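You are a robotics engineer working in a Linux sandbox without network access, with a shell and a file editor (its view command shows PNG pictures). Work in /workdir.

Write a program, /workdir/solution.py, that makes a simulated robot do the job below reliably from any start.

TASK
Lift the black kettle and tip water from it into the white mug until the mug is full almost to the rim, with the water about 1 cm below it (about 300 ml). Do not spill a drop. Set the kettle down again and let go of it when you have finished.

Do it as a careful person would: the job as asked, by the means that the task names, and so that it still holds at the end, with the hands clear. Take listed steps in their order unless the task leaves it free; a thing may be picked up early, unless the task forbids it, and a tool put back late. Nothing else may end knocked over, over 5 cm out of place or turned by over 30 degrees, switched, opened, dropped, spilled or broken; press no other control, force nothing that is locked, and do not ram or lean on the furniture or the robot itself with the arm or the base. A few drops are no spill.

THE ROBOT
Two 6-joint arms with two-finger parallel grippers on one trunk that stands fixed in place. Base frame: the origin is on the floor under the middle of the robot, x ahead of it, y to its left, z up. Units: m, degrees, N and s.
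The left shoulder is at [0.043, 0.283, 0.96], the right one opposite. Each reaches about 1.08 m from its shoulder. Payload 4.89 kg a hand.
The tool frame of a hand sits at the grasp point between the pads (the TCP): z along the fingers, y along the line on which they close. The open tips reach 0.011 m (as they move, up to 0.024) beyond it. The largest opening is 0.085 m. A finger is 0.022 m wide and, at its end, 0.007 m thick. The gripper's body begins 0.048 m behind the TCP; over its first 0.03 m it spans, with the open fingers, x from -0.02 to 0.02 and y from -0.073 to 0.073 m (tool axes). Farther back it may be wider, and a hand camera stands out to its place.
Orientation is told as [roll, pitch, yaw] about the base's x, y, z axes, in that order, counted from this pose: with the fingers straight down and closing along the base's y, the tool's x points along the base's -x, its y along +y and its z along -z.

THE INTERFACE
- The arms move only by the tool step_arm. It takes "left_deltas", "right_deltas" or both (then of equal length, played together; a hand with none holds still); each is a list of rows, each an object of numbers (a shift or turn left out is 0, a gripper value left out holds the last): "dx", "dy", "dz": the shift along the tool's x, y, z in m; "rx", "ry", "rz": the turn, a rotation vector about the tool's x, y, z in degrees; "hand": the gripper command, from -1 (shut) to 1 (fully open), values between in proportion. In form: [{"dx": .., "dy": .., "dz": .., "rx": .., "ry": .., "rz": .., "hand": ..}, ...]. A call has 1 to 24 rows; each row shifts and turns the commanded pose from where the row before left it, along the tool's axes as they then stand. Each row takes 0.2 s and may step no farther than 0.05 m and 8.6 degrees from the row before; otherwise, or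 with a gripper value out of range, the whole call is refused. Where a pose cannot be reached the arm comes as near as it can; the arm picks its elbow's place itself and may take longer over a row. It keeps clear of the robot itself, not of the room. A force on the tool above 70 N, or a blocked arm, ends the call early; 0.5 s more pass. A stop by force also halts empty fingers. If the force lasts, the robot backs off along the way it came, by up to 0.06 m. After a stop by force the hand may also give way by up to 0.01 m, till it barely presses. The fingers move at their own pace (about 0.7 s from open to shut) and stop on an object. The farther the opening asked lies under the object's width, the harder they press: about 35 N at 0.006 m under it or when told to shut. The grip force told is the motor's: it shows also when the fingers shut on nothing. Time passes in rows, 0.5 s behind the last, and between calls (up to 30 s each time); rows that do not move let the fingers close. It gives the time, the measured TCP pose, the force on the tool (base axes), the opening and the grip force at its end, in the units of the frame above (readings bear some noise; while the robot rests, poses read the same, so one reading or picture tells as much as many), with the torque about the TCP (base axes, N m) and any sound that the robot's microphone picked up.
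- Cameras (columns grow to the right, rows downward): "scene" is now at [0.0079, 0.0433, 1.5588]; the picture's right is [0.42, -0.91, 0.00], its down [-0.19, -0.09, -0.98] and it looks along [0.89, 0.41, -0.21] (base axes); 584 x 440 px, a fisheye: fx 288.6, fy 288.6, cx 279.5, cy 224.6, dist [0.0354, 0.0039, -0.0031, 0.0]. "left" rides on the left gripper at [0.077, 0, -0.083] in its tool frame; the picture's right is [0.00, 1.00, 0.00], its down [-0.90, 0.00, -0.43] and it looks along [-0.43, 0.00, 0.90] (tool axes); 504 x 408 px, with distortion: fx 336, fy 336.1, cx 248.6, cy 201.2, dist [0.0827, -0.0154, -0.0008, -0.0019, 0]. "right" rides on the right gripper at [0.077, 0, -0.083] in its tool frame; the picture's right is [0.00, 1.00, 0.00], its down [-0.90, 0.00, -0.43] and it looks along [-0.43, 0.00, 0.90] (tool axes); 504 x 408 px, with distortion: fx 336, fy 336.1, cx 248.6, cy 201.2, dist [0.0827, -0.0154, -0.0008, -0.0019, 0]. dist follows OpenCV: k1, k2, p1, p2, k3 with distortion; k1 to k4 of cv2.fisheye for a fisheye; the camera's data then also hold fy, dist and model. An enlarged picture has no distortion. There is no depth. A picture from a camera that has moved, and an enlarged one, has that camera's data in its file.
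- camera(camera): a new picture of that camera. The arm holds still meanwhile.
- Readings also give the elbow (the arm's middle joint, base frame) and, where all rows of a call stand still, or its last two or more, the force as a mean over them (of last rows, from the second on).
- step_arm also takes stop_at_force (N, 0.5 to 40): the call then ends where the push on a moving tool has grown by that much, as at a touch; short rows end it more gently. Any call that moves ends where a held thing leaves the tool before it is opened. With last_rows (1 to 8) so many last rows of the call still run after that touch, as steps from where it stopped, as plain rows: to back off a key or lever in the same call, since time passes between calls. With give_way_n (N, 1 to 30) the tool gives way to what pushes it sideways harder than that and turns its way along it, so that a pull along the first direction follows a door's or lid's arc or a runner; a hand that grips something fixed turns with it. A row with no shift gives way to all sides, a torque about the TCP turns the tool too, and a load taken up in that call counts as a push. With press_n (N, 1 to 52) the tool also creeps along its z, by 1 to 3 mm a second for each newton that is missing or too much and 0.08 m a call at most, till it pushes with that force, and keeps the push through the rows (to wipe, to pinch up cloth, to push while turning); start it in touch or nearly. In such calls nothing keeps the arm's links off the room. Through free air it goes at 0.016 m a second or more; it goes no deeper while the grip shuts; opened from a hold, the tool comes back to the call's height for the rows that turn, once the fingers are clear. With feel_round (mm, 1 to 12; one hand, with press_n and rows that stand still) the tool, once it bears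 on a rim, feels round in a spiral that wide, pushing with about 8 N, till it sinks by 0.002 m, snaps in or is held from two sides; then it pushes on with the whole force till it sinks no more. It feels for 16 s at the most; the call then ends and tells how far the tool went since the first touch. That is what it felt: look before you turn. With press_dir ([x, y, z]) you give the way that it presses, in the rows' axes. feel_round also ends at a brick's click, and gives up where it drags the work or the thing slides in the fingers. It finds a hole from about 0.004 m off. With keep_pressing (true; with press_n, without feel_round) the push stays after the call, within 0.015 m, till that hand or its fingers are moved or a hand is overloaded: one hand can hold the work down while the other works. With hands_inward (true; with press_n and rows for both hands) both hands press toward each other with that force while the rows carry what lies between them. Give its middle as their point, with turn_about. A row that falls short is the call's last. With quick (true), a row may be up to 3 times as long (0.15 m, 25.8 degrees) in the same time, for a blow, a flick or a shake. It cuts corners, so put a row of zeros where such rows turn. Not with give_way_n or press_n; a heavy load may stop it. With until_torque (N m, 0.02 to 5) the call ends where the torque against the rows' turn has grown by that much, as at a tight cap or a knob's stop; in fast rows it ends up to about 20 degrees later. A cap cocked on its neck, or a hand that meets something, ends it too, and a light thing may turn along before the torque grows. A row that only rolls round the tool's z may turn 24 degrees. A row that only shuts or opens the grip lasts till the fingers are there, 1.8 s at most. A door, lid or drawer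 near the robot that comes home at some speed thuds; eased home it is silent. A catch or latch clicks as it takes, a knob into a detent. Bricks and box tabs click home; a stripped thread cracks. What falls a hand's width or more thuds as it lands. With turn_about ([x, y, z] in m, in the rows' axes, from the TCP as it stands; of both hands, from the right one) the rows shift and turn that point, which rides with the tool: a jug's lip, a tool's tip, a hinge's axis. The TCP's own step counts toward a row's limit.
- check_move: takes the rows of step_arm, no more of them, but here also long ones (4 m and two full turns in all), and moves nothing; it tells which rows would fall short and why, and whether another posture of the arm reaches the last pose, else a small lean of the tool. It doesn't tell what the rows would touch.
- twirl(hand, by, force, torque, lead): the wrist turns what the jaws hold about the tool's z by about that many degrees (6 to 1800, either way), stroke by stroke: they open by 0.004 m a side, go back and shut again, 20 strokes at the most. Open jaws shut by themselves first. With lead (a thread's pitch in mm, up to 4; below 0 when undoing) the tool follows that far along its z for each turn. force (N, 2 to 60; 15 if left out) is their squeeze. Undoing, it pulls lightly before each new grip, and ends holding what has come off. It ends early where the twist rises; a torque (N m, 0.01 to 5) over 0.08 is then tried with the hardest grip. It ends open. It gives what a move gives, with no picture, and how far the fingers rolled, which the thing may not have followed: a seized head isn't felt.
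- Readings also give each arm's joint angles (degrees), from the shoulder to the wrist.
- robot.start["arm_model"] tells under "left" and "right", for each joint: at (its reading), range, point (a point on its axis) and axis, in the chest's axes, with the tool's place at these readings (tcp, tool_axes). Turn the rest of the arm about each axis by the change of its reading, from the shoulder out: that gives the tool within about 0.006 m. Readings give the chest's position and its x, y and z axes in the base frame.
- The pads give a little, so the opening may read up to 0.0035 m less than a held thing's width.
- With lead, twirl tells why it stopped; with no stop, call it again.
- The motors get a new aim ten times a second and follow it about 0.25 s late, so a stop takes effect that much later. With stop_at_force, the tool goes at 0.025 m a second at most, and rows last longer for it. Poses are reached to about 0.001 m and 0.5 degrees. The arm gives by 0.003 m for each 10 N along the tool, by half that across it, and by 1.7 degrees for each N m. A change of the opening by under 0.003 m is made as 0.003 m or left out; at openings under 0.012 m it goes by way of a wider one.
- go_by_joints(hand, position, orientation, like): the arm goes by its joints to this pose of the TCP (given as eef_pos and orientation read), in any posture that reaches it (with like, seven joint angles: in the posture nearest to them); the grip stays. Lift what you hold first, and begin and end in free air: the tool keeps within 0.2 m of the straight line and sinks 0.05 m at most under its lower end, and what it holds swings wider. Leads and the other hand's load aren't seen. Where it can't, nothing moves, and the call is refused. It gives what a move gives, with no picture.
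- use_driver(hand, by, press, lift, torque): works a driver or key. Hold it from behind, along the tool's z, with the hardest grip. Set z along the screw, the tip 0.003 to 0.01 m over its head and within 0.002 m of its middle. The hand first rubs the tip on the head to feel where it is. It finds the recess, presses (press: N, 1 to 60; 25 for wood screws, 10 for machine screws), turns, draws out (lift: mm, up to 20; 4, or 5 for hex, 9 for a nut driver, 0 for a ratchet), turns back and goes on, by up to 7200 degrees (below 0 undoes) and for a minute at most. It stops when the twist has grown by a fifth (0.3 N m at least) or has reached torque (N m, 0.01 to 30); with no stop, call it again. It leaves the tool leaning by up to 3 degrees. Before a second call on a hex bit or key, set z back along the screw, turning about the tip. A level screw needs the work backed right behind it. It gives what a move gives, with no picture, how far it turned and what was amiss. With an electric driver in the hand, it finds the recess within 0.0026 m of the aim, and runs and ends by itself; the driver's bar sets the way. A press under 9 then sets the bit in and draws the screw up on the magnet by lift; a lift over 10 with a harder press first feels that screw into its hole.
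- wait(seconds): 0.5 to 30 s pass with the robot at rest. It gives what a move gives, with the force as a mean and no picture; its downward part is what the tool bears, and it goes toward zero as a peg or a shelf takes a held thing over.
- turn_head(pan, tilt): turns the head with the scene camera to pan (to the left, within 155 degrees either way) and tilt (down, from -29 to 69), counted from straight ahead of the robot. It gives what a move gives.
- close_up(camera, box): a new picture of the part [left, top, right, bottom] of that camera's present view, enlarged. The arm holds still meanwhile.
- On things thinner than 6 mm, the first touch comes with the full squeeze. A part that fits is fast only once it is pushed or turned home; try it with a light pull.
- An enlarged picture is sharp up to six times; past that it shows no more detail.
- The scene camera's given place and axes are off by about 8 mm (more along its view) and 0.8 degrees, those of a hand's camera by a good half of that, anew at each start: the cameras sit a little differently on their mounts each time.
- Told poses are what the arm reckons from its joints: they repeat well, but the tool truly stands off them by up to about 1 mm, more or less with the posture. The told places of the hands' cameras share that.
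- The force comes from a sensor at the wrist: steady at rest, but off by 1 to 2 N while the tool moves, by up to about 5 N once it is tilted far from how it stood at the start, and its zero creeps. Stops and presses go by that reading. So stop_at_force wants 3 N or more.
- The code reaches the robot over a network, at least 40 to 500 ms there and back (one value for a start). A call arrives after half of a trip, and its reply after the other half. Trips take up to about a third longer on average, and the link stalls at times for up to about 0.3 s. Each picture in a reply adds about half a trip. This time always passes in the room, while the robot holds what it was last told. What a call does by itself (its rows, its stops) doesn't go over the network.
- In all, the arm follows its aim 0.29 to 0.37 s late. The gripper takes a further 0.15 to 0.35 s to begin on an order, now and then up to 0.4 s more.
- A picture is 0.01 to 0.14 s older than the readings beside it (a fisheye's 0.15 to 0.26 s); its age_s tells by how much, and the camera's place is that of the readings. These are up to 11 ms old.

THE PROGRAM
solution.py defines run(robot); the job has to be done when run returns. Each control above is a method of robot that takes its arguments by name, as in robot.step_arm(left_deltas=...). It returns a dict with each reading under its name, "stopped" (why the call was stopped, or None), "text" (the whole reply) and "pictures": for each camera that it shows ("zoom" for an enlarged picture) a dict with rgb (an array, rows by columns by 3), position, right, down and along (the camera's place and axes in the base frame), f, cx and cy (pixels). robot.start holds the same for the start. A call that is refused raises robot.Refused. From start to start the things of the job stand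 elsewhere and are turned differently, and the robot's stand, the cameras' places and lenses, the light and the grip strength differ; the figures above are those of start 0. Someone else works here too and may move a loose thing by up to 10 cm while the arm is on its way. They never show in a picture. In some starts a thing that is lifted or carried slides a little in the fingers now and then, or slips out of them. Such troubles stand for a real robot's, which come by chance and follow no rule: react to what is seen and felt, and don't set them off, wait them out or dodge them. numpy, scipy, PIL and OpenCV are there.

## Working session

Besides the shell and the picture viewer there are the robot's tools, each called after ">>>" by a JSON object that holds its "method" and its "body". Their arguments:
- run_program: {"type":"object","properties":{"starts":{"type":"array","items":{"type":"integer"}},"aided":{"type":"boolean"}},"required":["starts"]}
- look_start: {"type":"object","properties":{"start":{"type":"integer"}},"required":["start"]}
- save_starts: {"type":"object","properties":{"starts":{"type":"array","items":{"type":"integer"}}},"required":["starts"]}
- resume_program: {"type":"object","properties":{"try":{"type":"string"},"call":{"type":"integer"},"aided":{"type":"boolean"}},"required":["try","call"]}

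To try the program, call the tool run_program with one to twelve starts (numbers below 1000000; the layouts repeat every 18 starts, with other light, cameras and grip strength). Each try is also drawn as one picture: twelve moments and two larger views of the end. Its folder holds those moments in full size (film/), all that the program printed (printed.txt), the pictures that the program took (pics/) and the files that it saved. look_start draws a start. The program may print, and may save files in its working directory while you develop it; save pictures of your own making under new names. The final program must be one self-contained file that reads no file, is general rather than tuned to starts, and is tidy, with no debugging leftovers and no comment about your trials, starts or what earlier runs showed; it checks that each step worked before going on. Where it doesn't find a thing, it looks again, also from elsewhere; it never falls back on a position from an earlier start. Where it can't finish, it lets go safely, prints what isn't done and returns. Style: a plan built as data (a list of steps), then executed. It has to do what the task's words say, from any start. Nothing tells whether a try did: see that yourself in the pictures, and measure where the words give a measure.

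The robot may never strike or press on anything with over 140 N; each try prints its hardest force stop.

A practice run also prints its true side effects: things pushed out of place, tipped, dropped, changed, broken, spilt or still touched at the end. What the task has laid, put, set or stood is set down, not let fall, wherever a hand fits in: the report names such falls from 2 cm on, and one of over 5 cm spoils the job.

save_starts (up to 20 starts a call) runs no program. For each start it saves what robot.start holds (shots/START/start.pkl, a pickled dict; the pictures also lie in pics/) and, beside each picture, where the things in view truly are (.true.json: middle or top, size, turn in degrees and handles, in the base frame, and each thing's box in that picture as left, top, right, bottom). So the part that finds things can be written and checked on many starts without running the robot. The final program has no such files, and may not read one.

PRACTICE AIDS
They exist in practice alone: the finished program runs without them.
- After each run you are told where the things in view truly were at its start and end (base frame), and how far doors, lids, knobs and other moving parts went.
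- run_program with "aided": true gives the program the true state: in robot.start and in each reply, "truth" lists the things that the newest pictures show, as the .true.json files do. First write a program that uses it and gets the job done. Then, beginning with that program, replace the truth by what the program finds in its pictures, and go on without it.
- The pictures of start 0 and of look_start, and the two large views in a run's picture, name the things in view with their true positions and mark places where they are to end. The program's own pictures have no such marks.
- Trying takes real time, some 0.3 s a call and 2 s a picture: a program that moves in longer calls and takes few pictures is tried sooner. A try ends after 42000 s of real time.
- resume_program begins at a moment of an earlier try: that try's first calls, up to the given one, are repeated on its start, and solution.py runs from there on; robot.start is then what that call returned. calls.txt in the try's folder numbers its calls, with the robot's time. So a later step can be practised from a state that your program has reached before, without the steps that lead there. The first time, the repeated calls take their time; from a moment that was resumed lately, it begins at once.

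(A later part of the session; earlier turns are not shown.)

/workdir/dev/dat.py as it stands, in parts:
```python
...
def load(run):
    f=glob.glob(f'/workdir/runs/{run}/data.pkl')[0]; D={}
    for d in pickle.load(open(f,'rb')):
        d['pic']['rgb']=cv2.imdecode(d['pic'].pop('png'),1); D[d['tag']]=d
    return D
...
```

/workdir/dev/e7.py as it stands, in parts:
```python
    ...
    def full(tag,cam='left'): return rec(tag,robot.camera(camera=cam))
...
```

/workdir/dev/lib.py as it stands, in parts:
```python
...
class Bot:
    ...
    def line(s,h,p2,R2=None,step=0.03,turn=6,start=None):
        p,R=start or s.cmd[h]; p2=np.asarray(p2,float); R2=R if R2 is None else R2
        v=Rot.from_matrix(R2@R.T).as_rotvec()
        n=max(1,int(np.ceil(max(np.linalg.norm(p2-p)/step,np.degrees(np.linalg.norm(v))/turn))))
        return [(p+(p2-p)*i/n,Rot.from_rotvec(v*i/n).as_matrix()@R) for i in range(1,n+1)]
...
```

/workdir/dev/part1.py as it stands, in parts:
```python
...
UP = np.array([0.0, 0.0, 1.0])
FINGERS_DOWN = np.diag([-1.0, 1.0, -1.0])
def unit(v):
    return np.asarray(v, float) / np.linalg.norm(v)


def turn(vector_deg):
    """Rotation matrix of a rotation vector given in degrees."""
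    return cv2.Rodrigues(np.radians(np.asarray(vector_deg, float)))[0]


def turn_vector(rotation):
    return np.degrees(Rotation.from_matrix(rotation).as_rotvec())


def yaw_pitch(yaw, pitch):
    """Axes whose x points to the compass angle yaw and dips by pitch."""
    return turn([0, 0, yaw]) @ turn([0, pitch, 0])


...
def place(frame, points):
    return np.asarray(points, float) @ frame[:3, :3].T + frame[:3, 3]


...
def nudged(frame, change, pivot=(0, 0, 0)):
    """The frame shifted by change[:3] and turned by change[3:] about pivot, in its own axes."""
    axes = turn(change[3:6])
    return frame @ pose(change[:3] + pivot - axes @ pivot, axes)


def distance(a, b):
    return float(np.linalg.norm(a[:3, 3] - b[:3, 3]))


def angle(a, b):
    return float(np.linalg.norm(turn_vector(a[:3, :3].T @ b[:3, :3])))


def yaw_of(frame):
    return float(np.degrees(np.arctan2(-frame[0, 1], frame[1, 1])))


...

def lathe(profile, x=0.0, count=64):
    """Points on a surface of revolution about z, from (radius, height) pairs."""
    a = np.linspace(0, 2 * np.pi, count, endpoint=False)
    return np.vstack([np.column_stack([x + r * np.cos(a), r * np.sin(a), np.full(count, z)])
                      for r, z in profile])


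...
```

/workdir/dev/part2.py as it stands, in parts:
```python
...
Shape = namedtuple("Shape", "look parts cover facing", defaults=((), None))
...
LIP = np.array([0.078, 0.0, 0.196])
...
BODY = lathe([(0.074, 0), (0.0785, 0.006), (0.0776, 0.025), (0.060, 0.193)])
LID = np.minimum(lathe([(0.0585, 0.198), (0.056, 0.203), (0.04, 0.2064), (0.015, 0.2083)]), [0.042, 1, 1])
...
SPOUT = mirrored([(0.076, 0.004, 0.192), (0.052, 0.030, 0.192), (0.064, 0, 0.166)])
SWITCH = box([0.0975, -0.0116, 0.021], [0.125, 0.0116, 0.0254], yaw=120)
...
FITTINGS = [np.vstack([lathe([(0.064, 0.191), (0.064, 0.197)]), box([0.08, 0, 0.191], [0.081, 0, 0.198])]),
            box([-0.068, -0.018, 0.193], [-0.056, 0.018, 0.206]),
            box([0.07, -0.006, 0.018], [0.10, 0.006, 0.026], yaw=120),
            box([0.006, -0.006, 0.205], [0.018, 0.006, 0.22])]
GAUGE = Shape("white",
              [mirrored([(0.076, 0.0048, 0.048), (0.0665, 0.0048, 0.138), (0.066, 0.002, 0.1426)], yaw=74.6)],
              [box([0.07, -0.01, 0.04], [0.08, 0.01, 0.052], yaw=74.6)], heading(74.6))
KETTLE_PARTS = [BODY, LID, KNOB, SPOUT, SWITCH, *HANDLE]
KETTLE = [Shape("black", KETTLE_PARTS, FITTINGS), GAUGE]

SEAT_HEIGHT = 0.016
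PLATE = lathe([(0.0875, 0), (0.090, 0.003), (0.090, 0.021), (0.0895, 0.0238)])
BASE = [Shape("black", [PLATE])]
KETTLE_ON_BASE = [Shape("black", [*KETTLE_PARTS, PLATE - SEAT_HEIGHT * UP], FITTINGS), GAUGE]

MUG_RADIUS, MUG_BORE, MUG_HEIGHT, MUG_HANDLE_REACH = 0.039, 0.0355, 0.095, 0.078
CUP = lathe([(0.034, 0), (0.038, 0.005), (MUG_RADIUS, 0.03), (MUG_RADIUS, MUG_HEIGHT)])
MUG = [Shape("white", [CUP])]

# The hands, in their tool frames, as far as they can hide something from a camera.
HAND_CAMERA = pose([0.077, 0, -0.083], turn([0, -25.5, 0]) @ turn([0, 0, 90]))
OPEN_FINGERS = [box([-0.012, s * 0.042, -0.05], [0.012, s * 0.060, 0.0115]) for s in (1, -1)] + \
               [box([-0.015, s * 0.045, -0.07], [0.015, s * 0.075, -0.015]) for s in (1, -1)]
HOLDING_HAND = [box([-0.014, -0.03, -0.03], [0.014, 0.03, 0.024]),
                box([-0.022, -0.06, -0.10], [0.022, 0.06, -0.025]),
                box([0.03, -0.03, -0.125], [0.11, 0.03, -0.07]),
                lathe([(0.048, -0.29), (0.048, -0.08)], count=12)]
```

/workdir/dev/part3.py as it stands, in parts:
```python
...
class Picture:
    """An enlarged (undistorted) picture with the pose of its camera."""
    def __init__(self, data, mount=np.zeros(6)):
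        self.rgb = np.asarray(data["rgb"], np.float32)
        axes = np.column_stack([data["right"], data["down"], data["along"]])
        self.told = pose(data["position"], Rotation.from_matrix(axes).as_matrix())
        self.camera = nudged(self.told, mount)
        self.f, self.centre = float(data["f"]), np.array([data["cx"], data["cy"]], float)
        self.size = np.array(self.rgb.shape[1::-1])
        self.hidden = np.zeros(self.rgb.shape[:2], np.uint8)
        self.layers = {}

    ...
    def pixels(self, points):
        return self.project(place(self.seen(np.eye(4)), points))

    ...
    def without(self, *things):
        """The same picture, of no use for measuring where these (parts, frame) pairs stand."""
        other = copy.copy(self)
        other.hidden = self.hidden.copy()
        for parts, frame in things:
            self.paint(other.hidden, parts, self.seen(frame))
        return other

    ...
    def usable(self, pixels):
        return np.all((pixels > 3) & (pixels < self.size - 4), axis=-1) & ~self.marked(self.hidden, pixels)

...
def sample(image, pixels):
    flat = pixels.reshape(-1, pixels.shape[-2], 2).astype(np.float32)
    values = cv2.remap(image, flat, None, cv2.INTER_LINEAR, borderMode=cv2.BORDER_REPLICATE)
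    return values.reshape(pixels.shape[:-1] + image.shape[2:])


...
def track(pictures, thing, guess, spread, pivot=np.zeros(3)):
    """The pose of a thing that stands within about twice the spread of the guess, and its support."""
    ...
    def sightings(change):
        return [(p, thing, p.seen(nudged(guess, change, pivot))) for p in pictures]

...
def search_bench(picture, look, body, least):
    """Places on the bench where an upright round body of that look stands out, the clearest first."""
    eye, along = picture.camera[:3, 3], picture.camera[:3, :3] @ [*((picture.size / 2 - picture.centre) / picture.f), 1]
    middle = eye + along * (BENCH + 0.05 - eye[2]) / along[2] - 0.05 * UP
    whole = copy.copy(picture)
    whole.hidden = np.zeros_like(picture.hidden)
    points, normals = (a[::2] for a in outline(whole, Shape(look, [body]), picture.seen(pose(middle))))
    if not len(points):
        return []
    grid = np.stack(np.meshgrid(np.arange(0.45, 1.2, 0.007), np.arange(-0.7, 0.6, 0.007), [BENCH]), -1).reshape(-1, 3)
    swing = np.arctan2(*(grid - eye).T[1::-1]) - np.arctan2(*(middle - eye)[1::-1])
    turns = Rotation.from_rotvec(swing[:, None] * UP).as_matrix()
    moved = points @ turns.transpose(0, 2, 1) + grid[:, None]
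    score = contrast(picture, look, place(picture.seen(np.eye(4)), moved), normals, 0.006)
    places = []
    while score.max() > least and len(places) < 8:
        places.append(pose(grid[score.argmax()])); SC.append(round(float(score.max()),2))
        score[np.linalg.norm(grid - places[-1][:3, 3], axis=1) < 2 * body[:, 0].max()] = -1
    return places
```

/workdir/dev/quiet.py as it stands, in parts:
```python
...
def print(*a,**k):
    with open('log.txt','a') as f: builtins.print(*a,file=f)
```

```bash
cd /workdir/dev; cat > part0.py <<'EOF'
"""Fills the white mug from the black kettle and sets the kettle back on its base.

The right hand holds the kettle by its handle; the left hand only carries its camera. Things are
located by fitting their silhouettes to pictures, and the pour is steered by the waterline that
the left camera sees on the mug's inner wall. Lengths are in m, angles in degrees.
"""

import copy
import itertools
from collections import Counter, namedtuple

import cv2
import numpy as np
from scipy.spatial.transform import Rotation

BENCH = 0.88                # height of the bench top
LOW_CLUTTER = BENCH + 0.035  # the kettle stays above this, clear of its base and of flat things
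ABOVE_MUGS = BENCH + 0.125   # and above this while it is carried
WANTED_DEPTH = 0.010        # of the water under the rim
DEPTH_TOLERANCE = 0.0035
READY_TILT = 55.0           # well short of pouring
MOST_TILT = 97.0
LIP_OVER_RIM = 0.010
LIP_SHORT_OF_MIDDLE = 0.012
HANDLE_OPENING = 0.1        # gripper command at which a finger fits between handle and body
ROW_TIME, CALL_TAIL, ARM_LAG = 0.2, 0.5, 0.33
EDGE_NOISE = 0.0012
FOUND = 0.5                 # share of a silhouette that has to lie on edges of the picture
TRIES = 3


class Trouble(Exception):
    """A step did not work."""


class Slipped(Trouble):
    """The kettle is no longer in the hand."""


EOF
python3 - <<'EOF'
s=open('part2.py').read()
s=s.replace("MUG_RADIUS, MUG_BORE, MUG_HEIGHT, MUG_HANDLE_REACH = 0.039, 0.0355, 0.095, 0.078","MUG_RADIUS, MUG_BORE, MUG_HEIGHT, MUG_DEPTH, MUG_HANDLE_REACH = 0.039, 0.0345, 0.095, 0.090, 0.078")
s=s.replace('''MUG = [Shape("white", [CUP])]
''','''MUG = [Shape("white", [CUP])]

# What stands on the bench: its shapes, a round body to search for, the height of its frame above
# the bench, the height and radius of a ball around it, and how unsure its yaw is.
Kind = namedtuple("Kind", "thing body foot middle radius yaw_spread")
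A_MUG = Kind(MUG, CUP, 0.0, 0.05, 0.08, 0.0)
A_KETTLE = Kind(KETTLE_ON_BASE, np.vstack([BODY, LID]) + SEAT_HEIGHT * UP, SEAT_HEIGHT, 0.10, 0.17, 10.0)
A_BASE = Kind(BASE, PLATE, 0.0, 0.01, 0.11, 0.0)
''')
s=s.replace('''KETTLE = [Shape("black", KETTLE_PARTS, FITTINGS), GAUGE]
''','''KETTLE = [Shape("black", KETTLE_PARTS, FITTINGS), GAUGE]
KETTLE_SKIN = np.vstack([lathe([(0.080 - 0.1 * z, z) for z in np.linspace(0, 0.196, 21)], count=36), SPOUT, SWITCH, LIP])
''')
open('part2.py','w').write(s)
s=open('part3.py').read()
s=s.replace("; SC.append(round(float(score.max()),2))","")
s+='''def standing(kind, position, yaw=0.0):
    return pose([position[0], position[1], BENCH + kind.foot], yaw_pitch(yaw, 0))


def recognise(picture, kind, yaws=(0.0,)):
    """The pose of the thing of that kind in a wide picture, or None."""
    spread = [0.012, 0.012, 0.008, 0.5, 0.5, kind.yaw_spread]
    for spot in search_bench(picture, kind.thing[0].look, kind.body, 0.12)[:4]:
        found, support = max((track([picture], kind.thing, standing(kind, spot[:3, 3], yaw), spread)
                              for yaw in yaws), key=lambda result: result[1])
        if support > FOUND:
            return standing(kind, found[:3, 3], yaw_of(found))
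    return None


'''
open('part3.py','w').write(s)
s=open('part1.py').read()
s=s.replace('''def lathe(''','''def line(start, goal, step, turn_step):
    """Evenly spaced poses from just after start up to goal."""
    shift, spin = goal[:3, 3] - start[:3, 3], turn_vector(goal[:3, :3] @ start[:3, :3].T)
    count = max(1, int(np.ceil(max(np.linalg.norm(shift) / step, np.linalg.norm(spin) / turn_step))))
    return [pose(start[:3, 3] + shift * s, turn(spin * s) @ start[:3, :3]) for s in np.arange(1, count + 1) / count]


def gap(balls, others):
    """The least distance between two sets of balls, given as rows of centre and radius."""
    between = np.linalg.norm(balls[:, None, :3] - others[None, :, :3], axis=2)
    return float((between - balls[:, None, 3] - others[None, :, 3]).min())


def lathe(''',1)
open('part1.py','w').write(s)
EOF
cat > part4.py <<'EOF'
# ---------------------------------------------------------------- the water

DEPTHS = np.arange(0.001, 0.080, 0.0005)


def wall_steps(picture, mug):
    """For each of DEPTHS, how much the mug's far inner wall turns blue-green there, going down."""
    eye = place(np.linalg.inv(mug), picture.camera[:3, 3])
    around = np.arctan2(-eye[1], -eye[0]) + np.radians(np.arange(-70, 71))
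    depths = np.concatenate([DEPTHS[:3] - 0.0015, DEPTHS, DEPTHS[-3:] + 0.0015])[:, None]
    wall = np.stack(np.broadcast_arrays(MUG_BORE * np.cos(around), MUG_BORE * np.sin(around),
                                        MUG_HEIGHT - depths), axis=-1)
    at_rim = wall + (eye - wall) * (depths / (eye[2] - wall[..., 2]))[..., None]
    flat = picture.pixels(place(mug, wall))
    in_sight = (np.linalg.norm(at_rim[..., :2], axis=-1) < MUG_BORE - 0.0015) | (depths < 0.01)
    visible = picture.usable(flat) & in_sight
    colour = np.log(sample(cv2.GaussianBlur(picture.rgb, (0, 0), 1.0), flat) + 8)
    tint = cv2.blur(colour[..., 1:].mean(axis=-1) - colour[..., 0], (9, 4))
    rise, seen = (tint[6:] - tint[:-6]).clip(-0.05, 0.05), visible[6:] & visible[:-6]
    steps = (rise * seen).sum(axis=1) / np.maximum(seen.sum(axis=1), 50)
    return cv2.GaussianBlur(steps, (1, 0), 0, sigmaY=1.5).ravel()


def waterline(picture, mug, dry_steps):
    """How far under the rim the water stands, or None where none is seen."""
    steps = wall_steps(picture, mug) - dry_steps.clip(0)
    return float(DEPTHS[steps.argmax()]) if steps.max() > 0.014 else None


class Flow:
    """Predicts the water's depth under the rim from the kettle's tilt over time.

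    The sill is the tilt at which the water left in the kettle just reaches the spout. Water runs
    the faster the further the kettle is tipped past it, and the sill rises as the mug fills. Its
    first value, the onset, is guessed from the kettle's weight and then fitted to what is seen.
    """

    RISE_PER_DEGREE = 0.00685
    RATE, POWER = 0.165, 1.5
    TICK = 0.05

    def __init__(self, weight):
        self.guess = self.onset = float(np.clip(70.3 - 3.9 * (weight - 13.9), 60, 78))
        self.times, self.tilts, self.sightings = [], [], []

    def record(self, start, tilts):
        """Notes a call that began at that time and tilt and had one row for each further tilt."""
        self.times.extend(start + ARM_LAG + ROW_TIME * np.arange(len(tilts)))
        self.tilts.extend(tilts)

    def run_off(self, sill, tilts):
        sills = []
        for tilt in tilts:
            sill = sill + self.TICK * self.RATE * np.maximum(tilt - sill, 0) ** self.POWER
            sills.append(sill)
        return np.array(sills)

    def sills(self, onset, until):
        ticks = np.arange(self.times[0], max(until, self.times[0]) + self.TICK, self.TICK)
        return ticks, self.run_off(onset, np.interp(ticks, self.times, self.tilts))

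    def sill(self, time):
        return float(self.sills(self.onset, time)[1][-1]) if self.times else self.onset

    def depth(self, sill):
        return MUG_DEPTH - self.RISE_PER_DEGREE * (sill - self.onset)

    def full_sill(self):
        return self.onset + (MUG_DEPTH - WANTED_DEPTH) / self.RISE_PER_DEGREE

    def water_seen(self):
        return any(depth is not None for _, depth in self.sightings)

    def see(self, time, depth):
        """Refits the onset to a waterline, or to the fact that none is in sight yet."""
        if depth is None and self.water_seen():
            return
        self.sightings.append((time, depth))
        onsets = self.guess + np.arange(-15, 15, 0.04)
        ticks, sills = self.sills(onsets, time)
        cost = ((onsets - self.guess) / 10) ** 2
        for age, (when, seen) in enumerate(reversed(self.sightings)):
            expected = MUG_DEPTH - self.RISE_PER_DEGREE * (sills[np.abs(ticks - when).argmin()] - onsets)
            miss = np.minimum(expected - 0.072, 0) if seen is None else expected - seen
            cost += 0.3 ** age * (miss / 0.001) ** 2
        self.onset = float(onsets[cost.argmin()])

    def final_depth(self, sill, tilts):
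        """The depth after a call through these tilts that begins at that sill."""
        times = ARM_LAG + ROW_TIME * np.arange(len(tilts))
        return self.depth(self.run_off(sill, np.interp(np.arange(0, times[-1], self.TICK), times, tilts))[-1])


EOF
cat > part5.py <<'EOF'
# ---------------------------------------------------------------- the robot

PARKED = {"left": pose([0.36, 0.42, 1.30], FINGERS_DOWN), "right": pose([0.33, -0.40, 1.27], FINGERS_DOWN)}
HAND_BALLS = np.array([[0, 0.04, -0.04, 0.033], [0, -0.04, -0.04, 0.033], [0, 0.04, 0, 0.018],
                       [0, -0.04, 0, 0.018], [0.09, 0, -0.095, 0.026]])


def view(target, azimuth, elevation, reach):
    """The tool pose at which the hand's camera looks at the target from that direction, fingers above it."""
    axes = yaw_pitch(azimuth + 180, elevation)
    return pose(target - reach * axes[:, 0], axes[:, [1, 2, 0]]) @ np.linalg.inv(HAND_CAMERA)


class Arm:
    """One arm's kinematics and moves."""

    def __init__(self, robot, readings, side):
        self.robot, self.readings, self.side = robot, readings, side
        model = robot.start["arm_model"][side]
        chest = pose(readings["chest position"], np.transpose(readings["chest axes"]))
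        self.used = [i for i, axis in enumerate(model["axis"]) if np.linalg.norm(axis) > 0.5]
        self.rest = np.array(model["at"], float)[self.used]
        self.low, self.high = (np.array(model["range"], float)[self.used] + [3, -3]).T
        self.points = place(chest, np.array(model["point"])[self.used])
        self.axes = [chest[:3, :3] @ unit(model["axis"][i]) for i in self.used]
        self.tool = chest @ pose(model["tcp"], Rotation.from_matrix(np.transpose(model["tool_axes"])).as_matrix())
        self.aim = self.pose()

    def read(self, name):
        return np.array(self.readings[f"{self.side}_{name}"], float)

    def pose(self):
        axes = Rotation.from_euler("xyz", self.read("orientation"), degrees=True).as_matrix()
        return pose(self.read("eef_pos"), axes @ FINGERS_DOWN)

    def joints(self):
        return self.read("joint angles")[self.used]

    def forward(self, joints):
        """The tool's pose, and a point on each joint's axis with its direction."""
        frame, points, axes = np.eye(4), [], []
        for point, axis, change in zip(self.points, self.axes, joints - self.rest):
            points.append(place(frame, point))
            axes.append(frame[:3, :3] @ axis)
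            frame = nudged(frame, np.r_[0, 0, 0, axis * change], point)
        return frame @ self.tool, np.array(points), np.array(axes)

    def inverse(self, goal, joints=None):
        joints = self.joints() if joints is None else joints
        for _ in range(40):
            tool, points, axes = self.forward(joints)
            miss = np.r_[goal[:3, 3] - tool[:3, 3], 0.3 * cv2.Rodrigues(goal[:3, :3] @ tool[:3, :3].T)[0].ravel()]
            if np.linalg.norm(miss) < 3e-4:
                return joints
            slope = np.vstack([np.cross(axes, tool[:3, 3] - points).T, 0.3 * axes.T])
            step = np.degrees(np.linalg.solve(slope.T @ slope + 1e-5 * np.eye(6), slope.T @ miss))
            joints = np.clip(joints + step * min(1, 20 / np.abs(step).max()), self.low, self.high)
        return None

    def balls(self, joints):
        """Forearm, wrist and hand as balls."""
        tool, points, _ = self.forward(joints)
        elbow, fore, inner, outer = *points[2:5], place(tool, [0, 0, -0.242])
        links = [np.linspace(elbow, fore, 8),
                 np.linspace(fore + 0.03 * unit(fore - inner), inner, 4),
                 np.linspace(inner + 0.03 * unit(inner - outer), outer, 4),
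                 place(tool, np.linspace([0, 0, -0.272], [0, 0, -0.085], 6))]
        centres = np.vstack(links)
        return np.vstack([np.column_stack([centres, np.full(len(centres), 0.045)]),
                          np.column_stack([place(tool, HAND_BALLS[:, :3]), HAND_BALLS[:, 3]])])

    def sweep(self, path, least_bend=15):
        """The balls that the arm passes through, or None if it cannot follow with its elbow bent."""
        joints, balls = None, []
        for goal in path:
            joints = self.inverse(goal, joints)
            if joints is None or joints[2] < least_bend or not 12 < joints[4] < 165:
                return None
            balls.append(self.balls(joints))
        return np.vstack(balls)

    def follow(self, path, hand=None, **options):
        """Plays the path, a row for each pose. Returns why it was stopped, if it was."""
        for first in range(0, len(path), 24):
            rows = []
            for goal in path[first:first + 24]:
                step = np.linalg.inv(self.aim) @ goal
                values = map(float, np.r_[step[:3, 3], turn_vector(step[:3, :3])])
                rows.append(dict(zip(("dx", "dy", "dz", "rx", "ry", "rz"), values)))
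                if hand is not None:
                    rows[-1]["hand"] = hand
                self.aim = goal
            self.readings.update(self.robot.step_arm(**{f"{self.side}_deltas": rows}, **options))
            fell_short = distance(self.aim, self.pose()) > 0.006 or angle(self.aim, self.pose()) > 3
            if self.readings["stopped"] or fell_short:
                self.aim = self.pose()
                return self.readings["stopped"] or "it fell short"
        return None

    def move(self, goal, step=0.04, turn_step=7.0, **options):
        stopped = self.follow(line(self.aim, goal, step, turn_step), **options)
        if stopped:
            raise Trouble(f"the {self.side} arm did not arrive: {stopped}")


class Rig:
    """The robot: its latest readings, its arms and its cameras."""

    def __init__(self, robot):
        self.robot, self.readings = robot, dict(robot.start)
        self.left, self.right = (Arm(robot, self.readings, side) for side in ("left", "right"))
        self.mount = np.zeros(6)

    def wait(self, seconds):
        self.readings.update(self.robot.wait(seconds=seconds))

    def upward_force(self):
        self.wait(1.5)
        return float(self.right.read("mean force")[2])

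    def close_up(self, camera, slopes):
        """Enlarges the part of a view between two corners, given as slopes from its axis."""
        lens = self.robot.start["pictures"][camera]
        size = np.array(lens["rgb"].shape[1::-1])
        low, high = np.array([lens["cx"], lens["cy"]]) + lens["f"] * np.array(slopes)
        corners = np.r_[np.clip(low, 4, size - 64), np.clip(high, 64, size - 4)]
        return self.robot.close_up(camera=camera, box=[int(c) for c in corners])["pictures"]["zoom"]

    def overview(self, pan, tilt):
        self.readings.update(self.robot.turn_head(pan=pan, tilt=tilt))
        return Picture(self.close_up("scene", [(-0.48, -0.36), (0.48, 0.36)]))

    def picture(self, target=None, radius=None):
        """The left camera's picture of a ball, or of all it sees, without the hands."""
        middle, half = np.zeros(2), 1.0
        if target is not None:
            seen = place(np.linalg.inv(nudged(self.left.pose() @ HAND_CAMERA, self.mount)), target)
            middle, half = seen[:2] / max(seen[2], 0.1), radius / max(seen[2], 0.1)
        return Picture(self.close_up("left", [middle - half, middle + half]), self.mount).without(
            (OPEN_FINGERS, self.left.pose()), (HOLDING_HAND, self.right.pose()))


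EOF
sed -i 's/^        self.layers = {}$/        self.age, self.layers = float(data.get("age_s", 0.0)), {}/' part3.py
python3 - <<'EOF'
import pickle
s=pickle.load(open('/workdir/shots/0/start.pkl','rb')); print([k for k in s]); print(s['chest axes'], s['arm_model']['right'])
EOF
grep -n "STOPPED" -r ../runs/*/printed.txt ../runs/*/log.txt | cut -c1-220 | head
```

```text
['stopped', 'text', 't', 'left_eef_pos', 'left_orientation', 'left_ft_force', 'left_torque', 'left_gripper_width', 'left_grip_force', 'left_joint angles', 'left_elbow', 'right_eef_pos', 'right_orientation', 'right_ft_force', 'right_torque', 'right_gripper_width', 'right_grip_force', 'right_joint angles', 'right_elbow', 'chest position', 'chest axes', 'head pan, tilt', 'pictures', 'arm_model']
[[1.0, 0.0, 0.0], [0.0, 1.0, 0.0], [0.0, 0.0, 1.0]] {'at': [28.9, -5.65, 0.0, 79.97, 74.39, 89.98, 28.84], 'range': [[-170.0, 170.0], [-95.0, 112.0], [0.0, 0.0], [2.0, 164.0], [-66.0, 273.0], [-170.0, 170.0], [-175.0, 175.0]], 'point': [[0.06, -0.42, 0.0], [-0.0067, -0.2992, 0.0], [-0.0067, -0.2992, 0.0], [0.02, -0.4341, 0.4229], [0.3504, -0.2517, 0.5289], [0.289, -0.1405, 0.5289], [0.3766, -0.0921, 0.429]], 'axis': [[0.0, 0.0, 1.0], [-0.4833, 0.8754, 0.0], [0.0, 0.0, 0.0], [-0.4833, 0.8754, 0.0], [0.4833, -0.8754, 0.0], [-0.8754, -0.4833, -0.0013], [0.0009, 0.0009, -1.0]], 'slides': [False, False, False, False, False, False, False], 'tcp': [0.3768, -0.0919, 0.287], 'tool_axes': [[-1.0, -0.0012, -0.0009], [-0.0012, 1.0, 0.0009], [0.0009, 0.0009, -1.0]]}
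../runs/010_start1/printed.txt:17:STOPPED stopped in row 11 (right hand): the force on the tool changed by as much as was asked; the commanded pose now lies on the row's line, as far along as the tool got
../runs/011_start20/log.txt:17:STOPPED stopped in row 11 (right hand): the force on the tool changed by as much as was asked; the commanded pose now lies on the row's line, as far along as the tool got
../runs/011_start24/log.txt:17:STOPPED stopped in row 9 (right hand): the force on the tool changed by as much as was asked; the commanded pose now lies on the row's line, as far along as the tool got
../runs/011_start27/log.txt:17:STOPPED stopped in row 11 (right hand): the force on the tool changed by as much as was asked; the commanded pose now lies on the row's line, as far along as the tool got
../runs/011_start32/log.txt:17:STOPPED stopped in row 11 (right hand): the force on the tool changed by as much as was asked; the commanded pose now lies on the row's line, as far along as the tool got
../runs/011_start36/log.txt:17:STOPPED stopped in row 11 (right hand): the force on the tool changed by as much as was asked; the commanded pose now lies on the row's line, as far along as the tool got
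```

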